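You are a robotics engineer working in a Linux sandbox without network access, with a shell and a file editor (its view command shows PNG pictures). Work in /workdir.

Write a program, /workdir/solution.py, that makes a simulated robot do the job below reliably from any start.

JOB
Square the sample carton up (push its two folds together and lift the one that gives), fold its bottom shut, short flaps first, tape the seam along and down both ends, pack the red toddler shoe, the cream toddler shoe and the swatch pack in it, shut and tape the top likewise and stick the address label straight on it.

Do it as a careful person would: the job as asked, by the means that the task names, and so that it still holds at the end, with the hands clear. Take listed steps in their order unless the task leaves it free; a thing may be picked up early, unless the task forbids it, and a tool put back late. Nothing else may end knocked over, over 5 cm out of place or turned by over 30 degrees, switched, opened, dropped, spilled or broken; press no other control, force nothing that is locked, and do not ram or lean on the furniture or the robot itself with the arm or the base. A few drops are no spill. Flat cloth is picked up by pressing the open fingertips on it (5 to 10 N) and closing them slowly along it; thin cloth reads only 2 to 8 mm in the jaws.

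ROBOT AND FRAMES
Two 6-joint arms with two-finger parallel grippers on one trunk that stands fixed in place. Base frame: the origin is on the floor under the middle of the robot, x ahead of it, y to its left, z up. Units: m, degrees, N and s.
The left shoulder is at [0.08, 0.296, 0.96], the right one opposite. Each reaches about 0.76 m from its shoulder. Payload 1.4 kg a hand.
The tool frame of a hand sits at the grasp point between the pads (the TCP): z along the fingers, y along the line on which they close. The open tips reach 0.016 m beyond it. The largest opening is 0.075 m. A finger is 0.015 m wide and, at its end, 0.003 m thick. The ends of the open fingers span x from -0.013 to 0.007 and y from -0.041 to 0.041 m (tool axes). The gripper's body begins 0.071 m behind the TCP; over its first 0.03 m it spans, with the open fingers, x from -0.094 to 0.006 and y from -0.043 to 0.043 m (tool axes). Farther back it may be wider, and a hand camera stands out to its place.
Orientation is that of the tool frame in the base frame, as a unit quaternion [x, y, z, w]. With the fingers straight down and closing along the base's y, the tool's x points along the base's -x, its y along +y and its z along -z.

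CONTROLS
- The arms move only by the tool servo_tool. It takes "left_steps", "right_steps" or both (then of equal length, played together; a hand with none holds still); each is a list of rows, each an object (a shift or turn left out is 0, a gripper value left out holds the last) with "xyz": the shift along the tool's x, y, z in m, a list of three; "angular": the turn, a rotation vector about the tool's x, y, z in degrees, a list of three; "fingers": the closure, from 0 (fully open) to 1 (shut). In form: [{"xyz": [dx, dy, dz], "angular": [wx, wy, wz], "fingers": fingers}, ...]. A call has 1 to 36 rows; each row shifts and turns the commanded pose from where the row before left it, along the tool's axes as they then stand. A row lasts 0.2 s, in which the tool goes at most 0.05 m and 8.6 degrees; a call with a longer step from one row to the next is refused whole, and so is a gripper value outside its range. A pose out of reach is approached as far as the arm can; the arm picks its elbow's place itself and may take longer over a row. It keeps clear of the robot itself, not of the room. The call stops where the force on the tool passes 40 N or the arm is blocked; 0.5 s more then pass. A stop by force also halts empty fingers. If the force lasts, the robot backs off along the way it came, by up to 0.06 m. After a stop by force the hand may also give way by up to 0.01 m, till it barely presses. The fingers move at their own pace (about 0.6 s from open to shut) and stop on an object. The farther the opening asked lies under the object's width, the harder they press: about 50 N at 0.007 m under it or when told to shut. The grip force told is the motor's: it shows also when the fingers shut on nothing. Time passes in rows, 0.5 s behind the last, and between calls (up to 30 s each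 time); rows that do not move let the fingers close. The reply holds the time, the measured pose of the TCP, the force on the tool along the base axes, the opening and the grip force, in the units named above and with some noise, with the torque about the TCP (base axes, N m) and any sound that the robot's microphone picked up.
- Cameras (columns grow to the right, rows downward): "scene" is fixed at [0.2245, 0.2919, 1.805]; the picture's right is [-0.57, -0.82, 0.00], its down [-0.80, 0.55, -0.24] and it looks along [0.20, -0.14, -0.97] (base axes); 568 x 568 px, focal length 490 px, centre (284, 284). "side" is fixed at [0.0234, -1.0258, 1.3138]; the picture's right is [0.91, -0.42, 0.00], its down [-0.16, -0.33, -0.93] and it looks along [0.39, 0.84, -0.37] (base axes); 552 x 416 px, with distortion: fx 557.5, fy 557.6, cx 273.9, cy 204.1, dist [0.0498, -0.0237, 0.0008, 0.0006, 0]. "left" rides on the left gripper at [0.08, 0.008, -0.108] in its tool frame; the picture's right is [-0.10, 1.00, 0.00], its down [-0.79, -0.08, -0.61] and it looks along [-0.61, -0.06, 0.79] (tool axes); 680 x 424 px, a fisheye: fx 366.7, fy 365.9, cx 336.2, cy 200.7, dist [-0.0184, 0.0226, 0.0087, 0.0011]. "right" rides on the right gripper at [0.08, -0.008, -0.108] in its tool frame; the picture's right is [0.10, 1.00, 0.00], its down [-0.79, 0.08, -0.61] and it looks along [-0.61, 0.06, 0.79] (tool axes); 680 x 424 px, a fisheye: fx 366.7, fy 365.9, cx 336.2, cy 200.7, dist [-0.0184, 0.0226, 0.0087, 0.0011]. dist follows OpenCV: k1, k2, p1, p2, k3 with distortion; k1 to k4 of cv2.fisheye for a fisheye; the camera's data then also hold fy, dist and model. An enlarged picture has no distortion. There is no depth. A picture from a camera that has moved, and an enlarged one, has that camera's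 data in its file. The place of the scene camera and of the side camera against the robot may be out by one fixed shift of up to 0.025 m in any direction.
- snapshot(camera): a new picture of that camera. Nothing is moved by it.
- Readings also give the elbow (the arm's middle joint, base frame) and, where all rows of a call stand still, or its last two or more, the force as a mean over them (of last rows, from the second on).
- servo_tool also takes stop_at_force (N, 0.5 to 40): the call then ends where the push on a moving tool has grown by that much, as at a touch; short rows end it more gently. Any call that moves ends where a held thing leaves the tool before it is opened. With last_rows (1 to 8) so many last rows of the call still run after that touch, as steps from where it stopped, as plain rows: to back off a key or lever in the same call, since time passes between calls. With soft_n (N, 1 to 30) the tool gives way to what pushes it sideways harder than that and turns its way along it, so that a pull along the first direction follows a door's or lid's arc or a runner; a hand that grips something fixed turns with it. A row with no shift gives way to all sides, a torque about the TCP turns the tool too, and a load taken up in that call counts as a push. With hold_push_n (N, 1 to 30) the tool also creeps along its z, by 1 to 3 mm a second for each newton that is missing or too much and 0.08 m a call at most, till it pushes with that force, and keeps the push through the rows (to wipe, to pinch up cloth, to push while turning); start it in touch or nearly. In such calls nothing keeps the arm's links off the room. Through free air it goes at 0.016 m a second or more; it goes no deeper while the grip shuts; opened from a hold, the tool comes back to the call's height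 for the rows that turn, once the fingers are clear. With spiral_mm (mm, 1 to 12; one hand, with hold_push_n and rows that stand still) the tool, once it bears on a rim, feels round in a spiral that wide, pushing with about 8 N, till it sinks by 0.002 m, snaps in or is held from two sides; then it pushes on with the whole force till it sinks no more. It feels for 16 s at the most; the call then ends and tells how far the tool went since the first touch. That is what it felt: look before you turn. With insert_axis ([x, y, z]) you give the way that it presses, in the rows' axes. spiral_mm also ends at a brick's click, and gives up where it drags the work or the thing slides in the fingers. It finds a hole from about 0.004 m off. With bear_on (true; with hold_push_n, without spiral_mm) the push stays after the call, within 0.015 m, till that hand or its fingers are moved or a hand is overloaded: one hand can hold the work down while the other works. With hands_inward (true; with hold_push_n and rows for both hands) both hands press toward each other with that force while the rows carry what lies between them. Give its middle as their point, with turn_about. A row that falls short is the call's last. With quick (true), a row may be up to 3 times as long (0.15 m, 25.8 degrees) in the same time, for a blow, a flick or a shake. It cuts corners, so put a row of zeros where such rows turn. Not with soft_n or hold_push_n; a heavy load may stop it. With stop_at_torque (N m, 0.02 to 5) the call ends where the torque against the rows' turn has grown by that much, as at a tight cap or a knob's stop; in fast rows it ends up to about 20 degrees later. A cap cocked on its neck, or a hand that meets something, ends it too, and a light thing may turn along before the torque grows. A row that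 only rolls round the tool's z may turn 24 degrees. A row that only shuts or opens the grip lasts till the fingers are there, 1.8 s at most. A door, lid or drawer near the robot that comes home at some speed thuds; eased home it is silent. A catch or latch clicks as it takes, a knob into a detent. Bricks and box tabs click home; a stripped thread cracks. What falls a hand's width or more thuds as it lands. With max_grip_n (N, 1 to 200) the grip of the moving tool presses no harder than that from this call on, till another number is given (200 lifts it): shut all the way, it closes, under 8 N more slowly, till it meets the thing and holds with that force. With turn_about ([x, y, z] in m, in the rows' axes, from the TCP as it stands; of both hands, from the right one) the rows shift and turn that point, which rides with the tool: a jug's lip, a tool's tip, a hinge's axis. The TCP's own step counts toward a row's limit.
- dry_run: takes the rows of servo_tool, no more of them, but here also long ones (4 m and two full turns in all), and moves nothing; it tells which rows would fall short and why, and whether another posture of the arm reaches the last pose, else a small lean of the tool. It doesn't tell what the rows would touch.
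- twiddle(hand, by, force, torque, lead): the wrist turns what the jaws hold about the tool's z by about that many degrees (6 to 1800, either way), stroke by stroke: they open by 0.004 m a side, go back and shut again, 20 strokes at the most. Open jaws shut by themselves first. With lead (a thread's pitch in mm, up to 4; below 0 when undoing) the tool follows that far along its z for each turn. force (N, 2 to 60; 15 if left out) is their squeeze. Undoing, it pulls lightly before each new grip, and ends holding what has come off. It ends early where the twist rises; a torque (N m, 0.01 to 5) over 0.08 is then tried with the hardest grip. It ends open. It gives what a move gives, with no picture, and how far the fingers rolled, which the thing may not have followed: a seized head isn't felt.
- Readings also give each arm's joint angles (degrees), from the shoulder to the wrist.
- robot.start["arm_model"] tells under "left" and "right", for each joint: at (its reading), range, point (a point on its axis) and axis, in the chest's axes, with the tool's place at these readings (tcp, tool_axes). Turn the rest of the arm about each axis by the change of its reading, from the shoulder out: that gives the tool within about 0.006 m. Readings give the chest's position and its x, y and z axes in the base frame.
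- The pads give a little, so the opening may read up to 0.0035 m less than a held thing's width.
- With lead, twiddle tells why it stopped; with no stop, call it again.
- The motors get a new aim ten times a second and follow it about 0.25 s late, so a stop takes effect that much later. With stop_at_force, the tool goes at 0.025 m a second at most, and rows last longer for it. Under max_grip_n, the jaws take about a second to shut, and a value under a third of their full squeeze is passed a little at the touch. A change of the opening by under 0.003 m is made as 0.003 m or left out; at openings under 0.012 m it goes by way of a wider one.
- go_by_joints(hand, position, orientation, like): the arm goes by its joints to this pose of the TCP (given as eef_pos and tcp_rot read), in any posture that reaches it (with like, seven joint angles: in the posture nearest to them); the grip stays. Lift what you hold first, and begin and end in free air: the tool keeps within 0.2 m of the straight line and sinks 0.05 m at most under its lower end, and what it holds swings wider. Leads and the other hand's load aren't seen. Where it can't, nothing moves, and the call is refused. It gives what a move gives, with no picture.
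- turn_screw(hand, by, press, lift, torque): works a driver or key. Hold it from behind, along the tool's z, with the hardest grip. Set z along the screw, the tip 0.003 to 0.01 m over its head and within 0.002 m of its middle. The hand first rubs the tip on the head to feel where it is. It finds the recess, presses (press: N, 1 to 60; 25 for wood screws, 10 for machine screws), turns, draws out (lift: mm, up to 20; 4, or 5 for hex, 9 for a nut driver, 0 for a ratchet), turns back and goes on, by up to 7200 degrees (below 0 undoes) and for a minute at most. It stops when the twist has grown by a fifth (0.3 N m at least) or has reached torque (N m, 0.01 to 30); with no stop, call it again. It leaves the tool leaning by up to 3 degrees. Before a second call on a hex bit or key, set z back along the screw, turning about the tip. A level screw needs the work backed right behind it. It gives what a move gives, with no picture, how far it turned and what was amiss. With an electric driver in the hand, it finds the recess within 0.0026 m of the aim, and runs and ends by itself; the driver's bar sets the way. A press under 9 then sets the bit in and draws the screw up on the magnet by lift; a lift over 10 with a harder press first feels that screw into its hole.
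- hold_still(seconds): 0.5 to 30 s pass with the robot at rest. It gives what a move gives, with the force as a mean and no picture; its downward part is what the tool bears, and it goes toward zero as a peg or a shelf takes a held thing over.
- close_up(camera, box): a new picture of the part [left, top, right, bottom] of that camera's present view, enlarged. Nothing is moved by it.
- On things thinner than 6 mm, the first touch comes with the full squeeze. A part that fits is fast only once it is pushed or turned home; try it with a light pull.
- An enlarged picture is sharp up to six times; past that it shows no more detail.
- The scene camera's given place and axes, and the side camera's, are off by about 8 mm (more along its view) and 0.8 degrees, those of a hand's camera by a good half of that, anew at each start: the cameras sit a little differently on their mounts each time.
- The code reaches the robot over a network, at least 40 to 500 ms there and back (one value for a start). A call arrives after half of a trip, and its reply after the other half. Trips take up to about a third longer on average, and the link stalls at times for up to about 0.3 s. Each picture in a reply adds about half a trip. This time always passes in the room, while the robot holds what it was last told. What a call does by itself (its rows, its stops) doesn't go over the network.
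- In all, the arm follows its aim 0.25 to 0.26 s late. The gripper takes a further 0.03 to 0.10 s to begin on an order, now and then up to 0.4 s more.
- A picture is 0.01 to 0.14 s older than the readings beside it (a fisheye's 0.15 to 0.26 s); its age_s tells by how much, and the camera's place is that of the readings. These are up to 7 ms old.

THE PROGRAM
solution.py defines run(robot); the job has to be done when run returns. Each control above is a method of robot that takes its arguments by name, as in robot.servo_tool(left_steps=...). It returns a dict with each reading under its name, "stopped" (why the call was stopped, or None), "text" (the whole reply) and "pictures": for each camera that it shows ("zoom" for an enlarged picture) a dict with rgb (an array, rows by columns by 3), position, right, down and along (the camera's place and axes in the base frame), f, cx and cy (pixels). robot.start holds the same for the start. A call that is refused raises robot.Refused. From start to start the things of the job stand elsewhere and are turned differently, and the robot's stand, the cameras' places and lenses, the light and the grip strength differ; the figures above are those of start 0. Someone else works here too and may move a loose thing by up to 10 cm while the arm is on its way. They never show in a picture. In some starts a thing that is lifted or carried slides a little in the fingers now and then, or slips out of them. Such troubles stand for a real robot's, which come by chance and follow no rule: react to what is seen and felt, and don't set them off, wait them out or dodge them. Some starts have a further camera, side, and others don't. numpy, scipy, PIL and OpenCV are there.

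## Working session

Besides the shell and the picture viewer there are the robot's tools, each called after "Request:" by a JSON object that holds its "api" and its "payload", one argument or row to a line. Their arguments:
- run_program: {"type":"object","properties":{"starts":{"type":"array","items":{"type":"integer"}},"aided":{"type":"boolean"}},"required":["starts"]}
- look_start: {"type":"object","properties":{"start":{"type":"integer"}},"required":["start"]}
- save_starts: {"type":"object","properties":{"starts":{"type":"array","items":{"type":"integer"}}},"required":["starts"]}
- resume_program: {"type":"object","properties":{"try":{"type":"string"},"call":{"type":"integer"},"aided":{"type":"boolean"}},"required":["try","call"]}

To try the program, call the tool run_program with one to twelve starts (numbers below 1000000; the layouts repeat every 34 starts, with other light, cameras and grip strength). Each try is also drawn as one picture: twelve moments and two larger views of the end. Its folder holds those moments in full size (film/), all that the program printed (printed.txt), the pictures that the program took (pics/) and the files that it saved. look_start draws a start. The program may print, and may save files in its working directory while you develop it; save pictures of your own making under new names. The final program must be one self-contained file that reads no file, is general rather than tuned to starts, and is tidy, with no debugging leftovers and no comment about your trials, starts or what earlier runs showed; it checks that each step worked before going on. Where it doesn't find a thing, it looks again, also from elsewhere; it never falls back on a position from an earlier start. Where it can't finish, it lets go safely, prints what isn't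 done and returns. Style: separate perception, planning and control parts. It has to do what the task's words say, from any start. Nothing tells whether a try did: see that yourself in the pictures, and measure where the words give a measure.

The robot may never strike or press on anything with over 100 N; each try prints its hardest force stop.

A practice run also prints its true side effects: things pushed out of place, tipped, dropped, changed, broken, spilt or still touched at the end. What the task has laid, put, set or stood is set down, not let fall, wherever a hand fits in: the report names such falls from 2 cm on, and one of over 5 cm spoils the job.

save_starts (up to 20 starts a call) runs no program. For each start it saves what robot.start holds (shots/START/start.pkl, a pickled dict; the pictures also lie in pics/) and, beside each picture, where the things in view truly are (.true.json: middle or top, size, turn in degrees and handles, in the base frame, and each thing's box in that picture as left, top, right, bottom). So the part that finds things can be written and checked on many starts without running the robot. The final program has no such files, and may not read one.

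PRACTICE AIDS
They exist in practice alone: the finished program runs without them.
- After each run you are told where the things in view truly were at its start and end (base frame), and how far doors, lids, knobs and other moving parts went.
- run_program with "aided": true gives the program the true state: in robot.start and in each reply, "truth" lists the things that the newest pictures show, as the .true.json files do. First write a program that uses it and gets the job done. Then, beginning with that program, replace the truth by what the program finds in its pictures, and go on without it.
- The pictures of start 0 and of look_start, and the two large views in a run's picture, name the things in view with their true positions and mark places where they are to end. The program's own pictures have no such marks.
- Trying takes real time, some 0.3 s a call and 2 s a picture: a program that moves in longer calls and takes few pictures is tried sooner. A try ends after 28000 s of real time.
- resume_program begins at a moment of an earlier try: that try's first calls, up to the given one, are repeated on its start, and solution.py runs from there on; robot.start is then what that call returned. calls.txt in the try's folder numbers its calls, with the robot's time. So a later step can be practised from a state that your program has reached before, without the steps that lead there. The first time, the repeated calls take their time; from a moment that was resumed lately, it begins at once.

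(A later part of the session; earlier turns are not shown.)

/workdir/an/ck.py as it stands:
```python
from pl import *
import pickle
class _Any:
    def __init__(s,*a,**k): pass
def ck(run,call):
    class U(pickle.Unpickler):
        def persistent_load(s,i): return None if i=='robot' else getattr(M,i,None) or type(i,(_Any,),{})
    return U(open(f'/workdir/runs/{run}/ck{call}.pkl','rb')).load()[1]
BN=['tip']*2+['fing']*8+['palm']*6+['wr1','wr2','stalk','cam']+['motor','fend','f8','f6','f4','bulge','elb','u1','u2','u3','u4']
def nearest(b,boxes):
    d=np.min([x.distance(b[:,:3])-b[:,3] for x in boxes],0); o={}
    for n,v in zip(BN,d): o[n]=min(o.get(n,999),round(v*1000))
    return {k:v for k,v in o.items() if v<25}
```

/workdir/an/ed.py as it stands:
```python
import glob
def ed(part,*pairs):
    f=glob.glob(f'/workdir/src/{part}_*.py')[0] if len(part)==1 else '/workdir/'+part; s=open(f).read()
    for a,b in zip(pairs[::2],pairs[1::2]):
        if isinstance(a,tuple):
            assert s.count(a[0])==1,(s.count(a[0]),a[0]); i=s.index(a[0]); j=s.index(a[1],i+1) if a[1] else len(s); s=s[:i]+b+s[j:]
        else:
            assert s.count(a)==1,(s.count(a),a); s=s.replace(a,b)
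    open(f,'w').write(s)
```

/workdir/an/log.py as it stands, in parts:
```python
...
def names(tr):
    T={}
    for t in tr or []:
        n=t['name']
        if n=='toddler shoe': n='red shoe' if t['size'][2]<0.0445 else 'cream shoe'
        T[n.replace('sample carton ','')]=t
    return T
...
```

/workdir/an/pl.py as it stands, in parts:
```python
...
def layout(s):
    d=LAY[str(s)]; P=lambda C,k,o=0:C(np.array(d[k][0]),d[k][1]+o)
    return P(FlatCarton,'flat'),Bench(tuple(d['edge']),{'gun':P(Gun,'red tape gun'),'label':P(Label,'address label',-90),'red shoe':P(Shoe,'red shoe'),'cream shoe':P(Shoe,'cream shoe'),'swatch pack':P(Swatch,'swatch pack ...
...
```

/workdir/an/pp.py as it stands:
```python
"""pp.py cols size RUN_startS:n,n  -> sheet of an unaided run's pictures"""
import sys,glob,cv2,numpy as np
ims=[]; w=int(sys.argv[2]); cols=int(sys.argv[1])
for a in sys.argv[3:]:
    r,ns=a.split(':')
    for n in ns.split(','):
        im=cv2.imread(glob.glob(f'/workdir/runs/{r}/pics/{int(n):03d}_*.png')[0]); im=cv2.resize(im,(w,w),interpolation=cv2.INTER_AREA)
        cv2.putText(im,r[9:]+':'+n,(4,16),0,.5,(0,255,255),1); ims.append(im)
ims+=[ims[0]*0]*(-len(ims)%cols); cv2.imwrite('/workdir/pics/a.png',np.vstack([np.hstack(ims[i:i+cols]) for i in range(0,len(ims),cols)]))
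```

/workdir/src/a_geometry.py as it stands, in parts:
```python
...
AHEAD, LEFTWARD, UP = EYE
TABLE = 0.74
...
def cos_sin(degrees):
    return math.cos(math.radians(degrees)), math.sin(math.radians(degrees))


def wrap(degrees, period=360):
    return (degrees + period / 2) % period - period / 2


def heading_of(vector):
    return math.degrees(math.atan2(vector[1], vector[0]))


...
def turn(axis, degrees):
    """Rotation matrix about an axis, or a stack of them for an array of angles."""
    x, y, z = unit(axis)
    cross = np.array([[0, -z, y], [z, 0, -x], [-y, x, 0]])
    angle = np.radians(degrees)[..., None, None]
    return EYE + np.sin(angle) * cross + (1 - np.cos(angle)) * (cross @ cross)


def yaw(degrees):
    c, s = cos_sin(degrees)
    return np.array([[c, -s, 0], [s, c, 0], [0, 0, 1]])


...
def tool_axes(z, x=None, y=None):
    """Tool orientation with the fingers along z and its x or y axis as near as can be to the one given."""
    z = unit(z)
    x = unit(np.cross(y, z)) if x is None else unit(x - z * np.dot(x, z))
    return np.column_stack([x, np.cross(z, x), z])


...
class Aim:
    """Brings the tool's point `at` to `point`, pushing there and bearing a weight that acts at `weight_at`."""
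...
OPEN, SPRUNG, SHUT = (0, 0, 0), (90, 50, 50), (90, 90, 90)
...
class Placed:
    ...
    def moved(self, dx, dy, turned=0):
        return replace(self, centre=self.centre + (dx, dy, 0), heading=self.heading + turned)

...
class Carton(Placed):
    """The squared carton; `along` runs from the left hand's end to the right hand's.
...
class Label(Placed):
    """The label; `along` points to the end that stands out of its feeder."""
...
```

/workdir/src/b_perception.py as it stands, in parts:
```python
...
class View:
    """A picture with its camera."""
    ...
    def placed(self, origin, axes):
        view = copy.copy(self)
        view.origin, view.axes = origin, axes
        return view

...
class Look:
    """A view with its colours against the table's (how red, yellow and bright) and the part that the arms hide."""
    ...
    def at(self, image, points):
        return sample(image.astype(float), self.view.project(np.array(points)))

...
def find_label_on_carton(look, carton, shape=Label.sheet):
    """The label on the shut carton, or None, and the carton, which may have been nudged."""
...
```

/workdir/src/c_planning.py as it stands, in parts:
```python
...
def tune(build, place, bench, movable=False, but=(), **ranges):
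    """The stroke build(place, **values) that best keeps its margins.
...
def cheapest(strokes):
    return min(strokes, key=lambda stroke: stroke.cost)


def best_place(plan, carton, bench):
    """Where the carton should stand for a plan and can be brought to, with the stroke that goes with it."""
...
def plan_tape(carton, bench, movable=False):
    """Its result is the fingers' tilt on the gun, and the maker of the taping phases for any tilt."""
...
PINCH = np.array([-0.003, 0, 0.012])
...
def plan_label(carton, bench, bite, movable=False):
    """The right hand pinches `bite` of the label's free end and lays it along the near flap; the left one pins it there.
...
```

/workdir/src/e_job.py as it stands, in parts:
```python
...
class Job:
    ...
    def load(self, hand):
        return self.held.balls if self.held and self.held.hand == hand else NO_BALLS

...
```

```bash
cd /workdir/an && cat > lb2.py <<'EOF'
from pl import *
import pickle
from multiprocessing import Pool
D=pickle.load(open('/tmp/lb.pkl','rb'))
def C(d): return Carton(**{k:v for k,v in d['carton'].items() if k in ('centre','heading')},upper=SHUT,lower=SHUT)
def mk(d):
    p=dict(d['pic']); p['rgb']=cv2.imdecode(p['rgb'],1)
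    return Look(View(p).placed(d['o'],d['ax']),d['white'],d['balls'])
def geo(d):
    c=C(d); p=d['tcp']+d['R']@PINCH; z=d['R'][:,2]
    return p,(p[2]-c.top),wrap(heading_of(z)-c.heading-180),-math.degrees(math.asin(z[2]))
def held(d): return d['open']<.003 and np.linalg.norm(geo(d)[0]-C(d).middle)<.16
def pairs():
    for o in D:
        H=[i for i,d in enumerate(o) if held(d)]
        if H and H[-1]+1<len(o): yield o[H[-1]],o[H[-1]+1]
def one(p):
    a,b=p; la,lb=mk(a),mk(b)
    f,cf=find_label_on_carton(lb,C(b)); h,ch=find_label_on_carton(la,C(a),Label.held_sheet); s,_=find_label_on_carton(la,C(a))
    if not(f and h): return None
    p,hh,skew,dip=geo(a)
    return a['run'],hh*1000,skew,dip,*((p-h.centre)@h.axes)[:2]*1000,(s.heading-ch.heading) if s else np.nan,h.heading-ch.heading,f.heading-cf.heading
if __name__=='__main__':
    R=[r for r in Pool(2).map(one,list(pairs())) if r]
    for r in sorted(R,key=lambda r:r[2]): print('%-14s h%3.0f skew%5.0f dip%3.0f at(%3.0f,%3.0f) flat %5.1f held %5.1f final %5.1f'%r,' err %5.1f'%(r[-1]-(r[-2]-2*cos_sin(2*r[2])[1]**3)))
EOF
python3 lb2.py
```

```text
075_start145   h 30 skew  -88 dip 29 at( 62,-20) flat   1.2 held  -1.8 final  -0.3  err   1.5
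108_start213   h 29 skew  -83 dip 29 at( 58,-23) flat   1.7 held   0.7 final   2.2  err   1.5
097_start200   h 26 skew  -79 dip 29 at( 64,-14) flat  -1.3 held  -2.9 final  -0.8  err   2.0
064_start98    h  9 skew  -76 dip 30 at( 53,-17) flat   2.4 held   0.3 final   1.5  err   1.0
108_start200   h 28 skew  -75 dip 29 at( 57,-17) flat   2.7 held   0.3 final   2.5  err   2.0
068_start122   h 12 skew  -60 dip 29 at( 46,-23) flat   4.1 held   3.6 final   3.4  err  -1.4
108_start156   h 29 skew  -56 dip 27 at( 51,-11) flat   0.6 held  -1.6 final   3.9  err   3.9
064_start108   h 15 skew  -23 dip 29 at( 52,-14) flat  -3.6 held  -2.9 final  -3.6  err  -1.4
082_start155   h 22 skew  -20 dip 38 at( 44, -4) flat  -3.6 held  -4.0 final  -3.7  err  -0.2
068_start121   h 18 skew  -11 dip 33 at( 45, -9) flat  -7.2 held  -8.3 final  -7.8  err   0.4
097_start198   h 22 skew   -6 dip 31 at( 41, -1) flat  -1.5 held  -4.1 final  -4.1  err  -0.1
082_start147   h 24 skew   -5 dip 30 at( 43,  1) flat  -1.5 held  -5.6 final  -5.7  err  -0.1
072_start133   h 24 skew   -4 dip 30 at( 40,  0) flat   0.9 held  -2.0 final  -2.6  err  -0.6
075_start140   h 28 skew   -2 dip 29 at( 48,  2) flat  -0.4 held  -0.0 final  -0.1  err  -0.1
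108_start215   h 25 skew   -2 dip 30 at( 39,  0) flat   3.1 held  -0.5 final  -0.8  err  -0.3
097_start195   h 26 skew   -2 dip 29 at( 43, -5) flat   1.0 held  -1.6 final  -1.9  err  -0.3
097_start201   h 24 skew   -1 dip 30 at( 40,  1) flat   0.2 held  -1.4 final  -1.8  err  -0.3
068_start117   h 15 skew   -1 dip 29 at( 50, -3) flat  -7.8 held  -6.2 final  -6.7  err  -0.6
075_start143   h 27 skew    1 dip 29 at( 46, -1) flat  -0.8 held  -0.3 final   0.0  err   0.4
097_start202   h 24 skew    1 dip 31 at( 43, -4) flat  -0.2 held  -2.8 final  -2.1  err   0.7
108_start217   h 22 skew    2 dip 30 at( 49, -6) flat   0.6 held   0.2 final   0.2  err  -0.0
097_start203   h 22 skew    2 dip 35 at( 37, -3) flat  -0.4 held  -2.0 final  -0.6  err   1.4
082_start151   h 23 skew    3 dip 30 at( 48, -2) flat  -0.5 held   1.1 final   1.8  err   0.7
075_start144   h 19 skew    3 dip 31 at( 45,  4) flat   2.1 held  -1.9 final  -1.2  err   0.7
082_start154   h 25 skew    5 dip 30 at( 38, -3) flat   1.0 held  -1.5 final  -2.1  err  -0.6
064_start89    h 14 skew    7 dip 29 at( 41,  2) flat   2.0 held   2.4 final   2.8  err   0.4
075_start139   h 23 skew    7 dip 30 at( 49,  1) flat   1.7 held  -1.4 final   0.0  err   1.4
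072_start125   h 27 skew    8 dip 29 at( 31,  1) flat  -0.0 held  -2.3 final  -2.8  err  -0.5
075_start142   h 25 skew    8 dip 30 at( 42,  6) flat   1.4 held  -0.1 final   1.0  err   1.1
097_start194   h 21 skew    9 dip 30 at( 42, -0) flat  -0.4 held  -3.2 final  -4.3  err  -1.1
068_start120   h 13 skew    9 dip 29 at( 34,  3) flat   1.2 held  -0.7 final   0.8  err   1.6
082_start150   h 25 skew    9 dip 30 at( 33, 11) flat   1.8 held   0.0 final   1.9  err   1.9
072_start128   h 26 skew    9 dip 30 at( 45,  8) flat  -0.2 held   0.1 final   0.8  err   0.7
068_start114   h 14 skew   10 dip 29 at( 40, 13) flat   3.8 held   0.4 final   1.5  err   1.1
097_start204   h 22 skew   10 dip 30 at( 36,  1) flat   0.1 held  -3.2 final  -5.4  err  -2.1
064_start104   h 15 skew   10 dip 28 at( 43,  8) flat   1.3 held  -1.4 final   0.4  err   1.8
068_start116   h 15 skew   10 dip 29 at( 42, 11) flat  -0.8 held  -3.5 final  -3.5  err   0.0
064_start99    h 17 skew   10 dip 32 at( 44, -1) flat   0.8 held  -2.0 final   0.2  err   2.3
064_start107   h 18 skew   11 dip 28 at( 42, 13) flat   1.2 held  -0.2 final   0.6  err   0.9
064_start105   h 14 skew   11 dip 29 at( 50, -0) flat   0.9 held  -1.0 final  -1.9  err  -0.8
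072_start126   h 22 skew   11 dip 30 at( 54,-10) flat  -0.3 held  -2.7 final  -0.9  err   2.0
108_start204   h 27 skew   13 dip 30 at( 37, -3) flat   3.8 held   0.1 final  -0.6  err  -0.5
075_start138   h 26 skew   13 dip 30 at( 35,  6) flat   1.1 held   1.6 final   2.3  err   0.9
097_start199   h 24 skew   14 dip 36 at( 45, -3) flat   1.4 held   1.1 final   1.0  err   0.0
075_start136   h 26 skew   14 dip 29 at( 36, -4) flat   1.2 held   0.2 final  -0.7  err  -0.7
072_start127   h 25 skew   14 dip 34 at( 43,  3) flat   0.8 held  -0.1 final  -1.5  err  -1.3
097_start205   h 25 skew   14 dip 30 at( 42, -2) flat   1.3 held   2.1 final   6.4  err   4.6
075_start137   h 24 skew   16 dip 30 at( 45, -3) flat   3.0 held   3.8 final   4.8  err   1.2
108_start209   h 27 skew   17 dip 29 at( 44,  9) flat   3.2 held   1.3 final   0.9  err  -0.1
064_start112   h 15 skew   17 dip 29 at( 44,  8) flat   0.3 held  -3.0 final  -1.5  err   1.9
108_start208   h 23 skew   18 dip 29 at( 42, 15) flat   2.4 held   0.9 final   0.6  err   0.1
097_start196   h 24 skew   18 dip 34 at( 49,  5) flat   2.7 held  -0.5 final  -0.0  err   0.9
075_start146   h 23 skew   19 dip 31 at( 45, 19) flat   2.8 held   0.2 final  -0.3  err  -0.0
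097_start197   h 23 skew   19 dip 30 at( 47, -9) flat   1.9 held   0.1 final   0.0  err   0.4
108_start214   h 25 skew   19 dip 34 at( 48, 12) flat   1.4 held   1.4 final  -1.6  err  -2.5
072_start124   h 25 skew   19 dip 38 at( 43,  6) flat   1.0 held  -2.5 final  -5.1  err  -2.1
064_start111   h 17 skew   20 dip 29 at( 47,  7) flat   0.7 held  -1.7 final  -1.4  err   0.8
108_start158   h 27 skew   22 dip 35 at( 46,  4) flat   0.2 held   0.6 final  -3.1  err  -3.0
072_start129   h 24 skew   22 dip 30 at( 39,  4) flat   0.1 held  -0.7 final  -3.7  err  -2.3
```

```bash
cd /workdir/an && cat > lb3.py <<'EOF'
from lb2 import *
rows=[]
for a,b in pairs():
    L=load(a['run']); first=L[0][1]['call']; y=[]
    for e in L[a['call']-first:b['call']-first+1]:
        t=names(e[2].get('truth')).get('address label')
        if t: y.append((t['yaw'],t['tilt'],e[2].get('right_grip_width',0)))
    if len(y)<3: continue
    end=y[-1][0]; sh=[v for v in y if v[2]<.003]
    p,hh,skew,dip=geo(a)
    rows.append((skew,'%-14s skew %4.0f dip %2.0f  '%(a['run'],skew,dip)+' '.join('%d'%wrap(v[0]-end) for v in sh)+' | '+' '.join('%d'%wrap(v[0]-end) for v in y[len(sh):])+'   tilt '+' '.join('%d'%v[1] for v in sh)))
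for r in sorted(rows):
    if int(r[1][:3])>=72 and abs(r[0])>8: print(r[1])
EOF
python3 lb3.py
```

```text
075_start145   skew  -88 dip 29  0 0 0 0 0 0 0 0 | 0 0 0   tilt 21 0 0 0 0 0 0 0
108_start213   skew  -83 dip 29  0 1 1 1 1 1 0 0 | 0 0 0   tilt 14 0 0 0 0 0 0 0
097_start200   skew  -79 dip 29  -1 0 0 0 0 0 0 1 0 0 | 0 0 0   tilt 13 0 0 0 0 0 0 0 0 0
108_start200   skew  -75 dip 29  -2 0 0 0 0 0 0 0 | 0 0 0   tilt 15 0 0 0 0 0 0 0
108_start156   skew  -56 dip 27  -5 -1 -2 -2 -2 -2 -1 0 0 | 0 0 0   tilt 23 11 12 13 13 13 10 0 0
082_start155   skew  -20 dip 38  -2 0 0 0 0 0 0 0 0 0 | 0 0 0   tilt 11 8 7 7 7 8 7 7 0 0
072_start125   skew    8 dip 29  1 2 2 2 2 2 0 0 | 0 0 0   tilt 14 5 5 5 5 5 0 0
075_start142   skew    8 dip 30  0 0 0 0 0 0 0 0 0 0 | 0 0 0   tilt 10 2 2 3 3 3 2 2 0 0
097_start194   skew    9 dip 30  2 2 2 2 2 2 2 0 0 | 0 0 0   tilt 11 6 6 6 6 6 6 0 0
082_start150   skew    9 dip 30  -1 -1 0 0 0 0 0 0 | 0 0 0   tilt 15 5 5 5 5 4 0 0
072_start128   skew    9 dip 30  0 -1 0 0 0 0 0 0 0 0 | 0 0 0   tilt 12 2 1 1 1 1 1 1 0 0
097_start204   skew   10 dip 30  4 4 4 4 4 4 4 4 0 0 | 0 0 0   tilt 13 7 7 7 7 7 7 7 0 0
072_start126   skew   11 dip 30  0 0 1 1 1 1 0 0 | 0 0 0   tilt 7 8 8 8 8 7 0 0
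108_start204   skew   13 dip 30  2 2 2 2 2 2 2 2 0 0 | 0 0 0   tilt 17 7 7 7 7 7 7 7 0 0
075_start138   skew   13 dip 30  1 1 1 1 1 1 1 1 0 0 | 0 0 0   tilt 16 7 7 7 7 7 7 7 0 0
097_start199   skew   14 dip 36  2 3 3 3 3 3 0 0 | 0 0 0   tilt 9 9 9 9 9 9 0 0
075_start136   skew   14 dip 29  2 1 1 1 1 1 1 1 0 0 | 0 0 0   tilt 16 7 7 7 7 7 7 7 0 0
072_start127   skew   14 dip 34  3 4 4 3 3 3 0 0 | 0 0 0   tilt 9 9 9 10 10 9 0 0
097_start205   skew   14 dip 30  -2 -2 -1 0 0 0 0 0 | 0 0 0   tilt 13 7 6 6 6 6 0 0
075_start137   skew   16 dip 30  0 0 0 0 0 0 0 0 0 | 0 0 0   tilt 11 6 6 6 6 6 5 0 0
108_start209   skew   17 dip 29  2 2 2 2 2 2 0 0 | 0 0 0   tilt 11 7 7 7 7 7 0 0
108_start208   skew   18 dip 29  2 1 0 0 0 0 0 0 | 0 0 0   tilt 8 7 7 7 7 7 0 0
097_start196   skew   18 dip 34  2 2 2 2 2 2 2 0 0 | 0 0 0   tilt 12 11 11 11 11 11 11 0 0
075_start146   skew   19 dip 31  2 -1 -1 0 0 0 0 -1 0 0 | 0 0 0   tilt 10 5 5 5 5 5 5 5 0 0
097_start197   skew   19 dip 30  2 2 2 2 2 2 2 0 0 | 0 0 0   tilt 13 11 10 10 10 10 10 0 0
108_start214   skew   19 dip 34  4 2 2 2 2 2 2 0 0 | 0 0 0   tilt 11 8 8 8 8 8 8 0 0
072_start124   skew   19 dip 38  5 4 3 3 3 3 3 0 0 | 0 0 0   tilt 14 12 12 12 12 12 12 0 0
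108_start158   skew   22 dip 35  5 4 4 4 4 4 4 3 0 0 | 0 0 0   tilt 15 12 12 12 12 12 12 11 0 0
072_start129   skew   22 dip 30  5 5 5 5 5 5 4 4 0 0 | 0 0 0   tilt 15 11 11 11 11 11 11 11 0 0
```

```bash
cd /workdir/an && sed -n '/^def tune/,/^def find_route/p' ../src/c_planning.py; sed -n '/^class Stroke/,/def gets_to/p' ../src/c_planning.py; cat > lb4.py <<'EOF'
from pl import *
from multiprocessing import Pool
import sys
def one(s):
    flat,b=layout(s)
    for n in ('red shoe','cream shoe','swatch pack'): del b.things[n]
    c=plan_tape(Carton(np.array([0.4,b.things['gun'].centre[1]-0.25,TABLE]),-85,SHUT,SHUT),b,movable=True).place
    t=time.process_time(); a=k=plan_label(c,b,0.011)
    if not a.sound:
        k=best_place(partial(plan_label,bite=0.011),c,b)
        k=plan_label(k.place.moved(.008,-.008,3),b,0.011) if k.strain<a.strain-.15 else a
    v=k.values
    return '%2d first %.2f then %.2f flip %2d skew %4d dip %2d/%2d turn %4d  %.0fs'%(s,a.strain,k.strain,v['flip'],v['skew'],v['dip'],v['last_dip'],k.place.heading-c.heading,time.process_time()-t)
if __name__=='__main__': print('\n'.join(Pool(2).map(one,range(34))))
EOF
timeout 500 python3 lb4.py > /tmp/lb_old.txt; python3 - <<'EOF'
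from ed import ed
ed('c','''    A label that is pinched askew twists as it is let go. The result tells where to lay it on a carton so that it ends straight."""
    label = bench.things['label']

    def build(carton, flip, skew, dip, last_dip, along, pitch, lean):
        lay = partial(label_on, along=along, turned=2 * cos_sin(2 * skew)[1] ** 3)
''','''    Pinched from its end, the label is kept level across; pinched from a `side`, it cannot be, and twists a little as it is let go.
    The result tells where to lay it on a carton so that it ends straight."""
    label = bench.things['label']

    def build(carton, flip, side, skew, dip, last_dip, along, pitch, lean):
        lay = partial(label_on, along=along, turned=1.8 * side)
''',
'''            c, s = cos_sin(dip)
            way = yaw(skew) @ -label.along
''','''            way = yaw(skew) @ -label.along
            axes = turn(np.cross(UP, way if side else -label.along), dip) @ tool_axes(way, y=UP * flip)
''',
'''Aim(point - way * back, tool_axes(way * c - UP * s, y=UP * flip), opening''','''Aim(point - way * back, axes, opening''',
('''    return cheapest(tune(partial(build, flip=flip), carton, bench, movable, ['label']''','\n\ndef plan_press_label'),
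'''    skews = {0: (-45, 0, 45), -1: (-100, -80, -68), 1: (68, 80, 100)}
    return cheapest(tune(partial(build, flip=flip, side=side), carton, bench, movable, ['label'], skew=skews[side], dip=(8, 15, 42, 2),
                         last_dip=(20, 30, 42), along=(-0.01, 0, 0.045), pitch=(0, 10, 30), lean=(15, 35, 45))
                    for flip, side in ((1, 0), (1, -1), (-1, 0), (-1, 1)))
''')
EOF
```

```text
def tune(build, place, bench, movable=False, but=(), **ranges):
    """The stroke build(place, **values) that best keeps its margins.

    Each range is (low, liked, high) or (low, liked, high, weight). With `movable`, the place is sought too.
    """
    if movable:
        ranges.update(dx=(-0.15, 0, 0.15), dy=(-0.15, 0, 0.15), turned=(-50, 0, 50))
    low, liked, high, weight = np.array([(*span, 1)[:4] for span in ranges.values()], float).T
    boxes = bench.boxes(*but)

    def stroke_for(x):
        values = dict(zip(ranges, low + x * (high - low)))
        spot = place.moved(values.pop('dx'), values.pop('dy'), values.pop('turned')) if movable else place
        stroke = build(spot, **values)
        return replace(stroke, place=spot, gaps=[*stroke.gaps, *(bench.room_for(spot) if movable else ())])

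    start = np.clip((liked - low) / (high - low), 0.005, 0.995)
    best = least_squares(lambda x: np.r_[stroke_for(x).strains(boxes), weight * (x - start)], start,
                         bounds=(0, 1), max_nfev=22, ftol=0.01, xtol=0.002)
    stroke = stroke_for(best.x)
    return replace(stroke, strain=stroke.strains(boxes).max(), cost=best.cost)


def cheapest(strokes):
    return min(strokes, key=lambda stroke: stroke.cost)


def best_place(plan, carton, bench):
    """Where the carton should stand for a plan and can be brought to, with the stroke that goes with it."""
    def rated(heading, ahead=0.0):
        stroke = plan(carton.moved(ahead, 0, wrap(heading - carton.heading)), bench, movable=True)
        way = np.r_[(stroke.place.centre - carton.centre)[:2], stroke.place.heading - carton.heading]
        rooms = np.array([bench.room_for(carton.moved(*way * share))[1] for share in np.linspace(0, 1, 7)])
        squeeze = max(min(rooms[0], CLEARANCE) - rooms.min(), 0) / CLEARANCE
        return replace(stroke, cost=stroke.cost + np.sum((way / (0.3, 0.3, 70)) ** 2) + 3 * squeeze ** 2)

    best = cheapest(map(rated, (np.clip(carton.heading, -100, -80), -115, -62)))
    for ahead, heading in itertools.product((0.02, -0.03), (-80, -103, -70)):
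        if best.strain > 0.6:
            best = cheapest([best, rated(heading, ahead)])
    return best


def find_route(hand, start, goal, opening, load, boxes, other):
class Stroke:
    """The phases of a piece of work, each with the hands' paths.

    All of a hand but its first `bare` balls keeps off the boxes of the `work`, with a margin that is smaller by `snug`.
    """
    phases: dict
    work: list = ()
    bare: int = len(FINGER_BALLS)
    snug: float = 0.0
    load: np.ndarray = field(default_factory=NO_BALLS.copy)
    gaps: list = ()
    result: object = None
    place: object = None
    strain: float = 0.0
    cost: float = 0.0

    @property
    def sound(self):
        return self.strain < 0.8

    def gets_to(self, name, boxes):
```

```bash
cd /workdir/an && timeout 560 python3 lb4.py > /tmp/lb_new.txt; paste /tmp/lb_old.txt /tmp/lb_new.txt
```

```text
 0 first 0.01 then 0.01 flip  1 skew   14 dip 16/30 turn    0  1s	 0 first 0.02 then 0.02 flip  1 skew   12 dip 18/31 turn    0  1s
 1 first 0.43 then 0.43 flip  1 skew   13 dip 23/40 turn    0  1s	 1 first 0.59 then 0.59 flip  1 skew   11 dip 23/42 turn    0  1s
 2 first 0.30 then 0.30 flip  1 skew   13 dip 26/41 turn    0  1s	 2 first 0.34 then 0.34 flip  1 skew    9 dip 31/36 turn    0  1s
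 3 first 1.67 then 1.67 flip  1 skew   -6 dip 38/30 turn    0  14s	 3 first 0.26 then 0.26 flip  1 skew    8 dip 35/34 turn    0  1s
 4 first 0.90 then 0.67 flip  1 skew    0 dip 28/42 turn    0  6s	 4 first 0.98 then 0.21 flip  1 skew    5 dip 26/34 turn   -1  10s
 5 first 0.04 then 0.04 flip  1 skew    5 dip 22/30 turn    0  1s	 5 first 0.05 then 0.05 flip  1 skew    6 dip 22/30 turn    0  1s
 6 first 0.00 then 0.00 flip  1 skew    0 dip 15/30 turn    0  1s	 6 first 0.00 then 0.00 flip  1 skew    0 dip 15/30 turn    0  1s
 7 first 0.00 then 0.00 flip  1 skew    0 dip 15/30 turn    0  1s	 7 first 0.00 then 0.00 flip  1 skew    0 dip 15/30 turn    0  1s
 8 first 1.64 then 1.27 flip  1 skew  -86 dip 18/33 turn   20  17s	 8 first 1.53 then 1.28 flip  1 skew  -86 dip 18/34 turn   20  24s
 9 first 1.27 then 0.53 flip  1 skew  -84 dip  9/30 turn    9  7s	 9 first 1.27 then 0.54 flip  1 skew  -84 dip  9/30 turn   10  11s
10 first 2.68 then 0.31 flip  1 skew   24 dip 38/36 turn  -21  8s	10 first 2.78 then 0.72 flip  1 skew   20 dip 33/42 turn  -16  12s
11 first 0.30 then 0.30 flip  1 skew    0 dip 28/30 turn    0  1s	11 first 0.14 then 0.14 flip  1 skew    5 dip 27/30 turn    0  1s
12 first 0.01 then 0.01 flip  1 skew   10 dip 16/30 turn    0  1s	12 first 0.01 then 0.01 flip  1 skew   10 dip 17/30 turn    0  1s
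13 first 0.08 then 0.08 flip  1 skew    8 dip 25/30 turn    0  1s	13 first 0.08 then 0.08 flip  1 skew    6 dip 25/30 turn    0  1s
14 first 0.68 then 0.68 flip  1 skew   10 dip 29/39 turn    0  1s	14 first 0.42 then 0.42 flip  1 skew    8 dip 34/34 turn    0  1s
15 first 1.05 then 1.05 flip  1 skew   -7 dip 42/30 turn    0  20s	15 first 0.41 then 0.41 flip  1 skew  -11 dip 40/30 turn    0  1s
16 first 0.06 then 0.06 flip  1 skew    7 dip 23/30 turn    0  1s	16 first 0.07 then 0.07 flip  1 skew    7 dip 23/30 turn    0  1s
17 first 0.45 then 0.45 flip  1 skew    3 dip 30/30 turn    0  1s	17 first 0.46 then 0.46 flip  1 skew    3 dip 29/29 turn    0  1s
18 first 0.08 then 0.08 flip  1 skew    8 dip 22/32 turn    0  1s	18 first 0.09 then 0.09 flip  1 skew    6 dip 23/30 turn    0  1s
19 first 0.41 then 0.41 flip  1 skew  -22 dip 29/30 turn    0  1s	19 first 0.90 then 0.90 flip  1 skew  -23 dip 32/30 turn   -3  12s
20 first 2.35 then 0.57 flip  1 skew  -58 dip  8/30 turn   24  8s	20 first 2.13 then 1.23 flip  1 skew  -70 dip 15/30 turn    2  30s
21 first 0.08 then 0.08 flip  1 skew   14 dip 25/30 turn    0  1s	21 first 0.07 then 0.07 flip  1 skew    9 dip 25/30 turn    0  1s
22 first 0.60 then 0.60 flip  1 skew   11 dip 42/42 turn    0  1s	22 first 0.99 then 0.19 flip -1 skew  -16 dip 17/42 turn  -18  11s
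23 first 0.03 then 0.03 flip  1 skew    7 dip 21/30 turn    0  2s	23 first 0.04 then 0.04 flip  1 skew    6 dip 22/30 turn    0  1s
24 first 0.00 then 0.00 flip  1 skew   12 dip 16/30 turn    0  1s	24 first 0.01 then 0.01 flip  1 skew   11 dip 16/30 turn    0  1s
25 first 0.20 then 0.20 flip  1 skew  -20 dip 28/32 turn    0  1s	25 first 0.37 then 0.37 flip  1 skew  -10 dip 31/41 turn    0  1s
26 first 0.38 then 0.38 flip  1 skew    9 dip 22/30 turn    0  1s	26 first 0.22 then 0.22 flip  1 skew    9 dip 23/30 turn    0  1s
27 first 0.22 then 0.22 flip  1 skew    2 dip 26/39 turn    0  1s	27 first 0.24 then 0.24 flip  1 skew    1 dip 27/37 turn    0  1s
28 first 1.32 then 1.10 flip  1 skew -100 dip 17/30 turn   33  19s	28 first 1.49 then 1.10 flip  1 skew -100 dip 17/30 turn   35  27s
29 first 0.00 then 0.00 flip  1 skew    0 dip 15/30 turn    0  1s	29 first 0.00 then 0.00 flip  1 skew    0 dip 15/30 turn    0  1s
30 first 1.32 then 0.62 flip  1 skew  -76 dip  9/30 turn    7  19s	30 first 1.32 then 0.60 flip  1 skew  -76 dip  9/30 turn    8  16s
31 first 0.00 then 0.00 flip  1 skew    0 dip 15/30 turn    0  1s	31 first 0.00 then 0.00 flip  1 skew    0 dip 15/30 turn    0  1s
32 first 0.00 then 0.00 flip  1 skew    0 dip 15/30 turn    0  1s	32 first 0.00 then 0.00 flip  1 skew    0 dip 15/30 turn    0  1s
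33 first 0.56 then 0.56 flip  1 skew    6 dip 31/29 turn    0  1s	33 first 0.35 then 0.35 flip  1 skew    8 dip 30/33 turn    0  1s
```

```bash
cd /workdir/an && python3 - <<'EOF'
from ed import ed
ed('c','turned=1.8 * side','turned=2.2 * side','-1: (-100, -80, -68), 1: (68, 80, 100)}','-1: (-100, -80, -52), 1: (52, 80, 100)}')
EOF
python3 - <<'EOF'
from ck import *
import lb4,lb2
print([ (a['run'],int(np.sign(a['R'][2,1]))) for a,b in lb2.pairs() if a['R'][2,1]<0])
j=ck('113_start237',32); b=j.bench
for n in ('red shoe','cream shoe','swatch pack'): del b.things[n]
c=Carton(np.array([.539,-.0507,.74]),-95.3,SHUT,SHUT); s=plan_label(c,b,.011); print(s.strain,s.values)
import types
old=types.ModuleType('old'); sys.modules['old']=old
for p in ('a_geometry','b_perception','c_planning'): exec(open(f'/workdir/bak/src_c24b/{p}.py').read(),old.__dict__)
s=old.plan_label(c,b,.011); z=s.phases['lay']['right'][-1].axes; print('old',s.strain,wrap(heading_of(z[:,2])-c.heading-180),np.degrees(np.arcsin(z[2,2])),z[2,1])
for k in (20,22,19): print(lb4.one(k))
EOF
```

```text
[]
0.5915893347285777 {'skew': -80.0, 'dip': 9.0, 'last_dip': 25.0, 'along': -0.007, 'pitch': 10.0, 'lean': 35.0, 'flip': 1, 'side': -1}
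old 0.6378605369974305 -80.52915554923148 -29.181360012745888 0.8730807460406687
20 first 2.13 then 0.59 flip  1 skew  -58 dip  9/30 turn   39  12s
22 first 0.99 then 0.19 flip -1 skew  -16 dip 17/42 turn  -18  12s
19 first 0.90 then 0.90 flip  1 skew  -23 dip 32/30 turn   -3  14s
```

```bash
cd /workdir && python3 an/pp.py 4 420 086_start178:541,086_start179:566,098_start212:552,098_start213:627,083_start164:580,086_start166:621,112_start232:569,112_start234:592,093_start190:590,110_start224:579,110_start223:742,112_start237:628
```

```text
Traceback (most recent call last):
  File "/workdir/an/pp.py", line 5, in <module>
    r,ns=a.split(':')
    ^^^^
ValueError: too many values to unpack (expected 2)
```

View /workdir/pics/a.png

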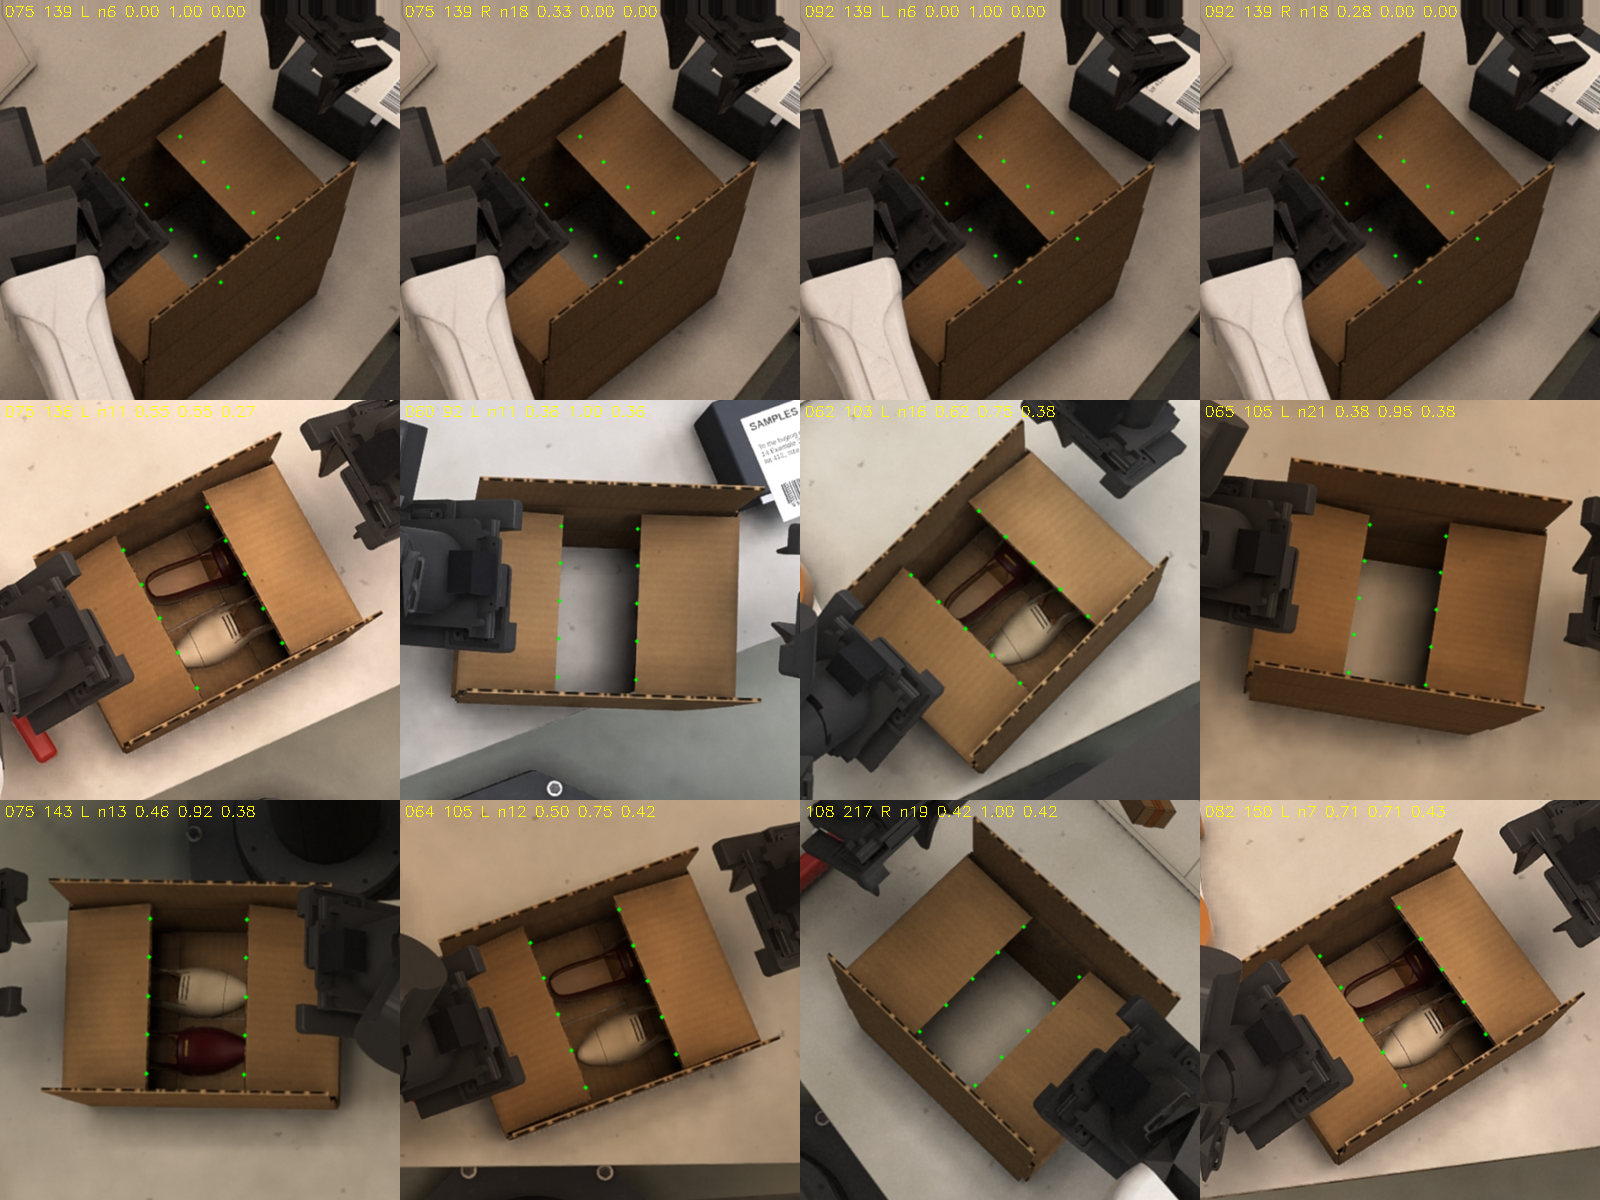

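```bash
cd /workdir && python3 an/pp.py 4 400 086_start178:541 086_start179:566 098_start212:552 098_start213:627 083_start164:580 086_start166:621 112_start232:569 112_start234:592 093_start190:590 110_start224:579 110_start223:742 112_start237:628 && cp pics/a.png pics/side_pinch.png
```

```text
(no output)
```

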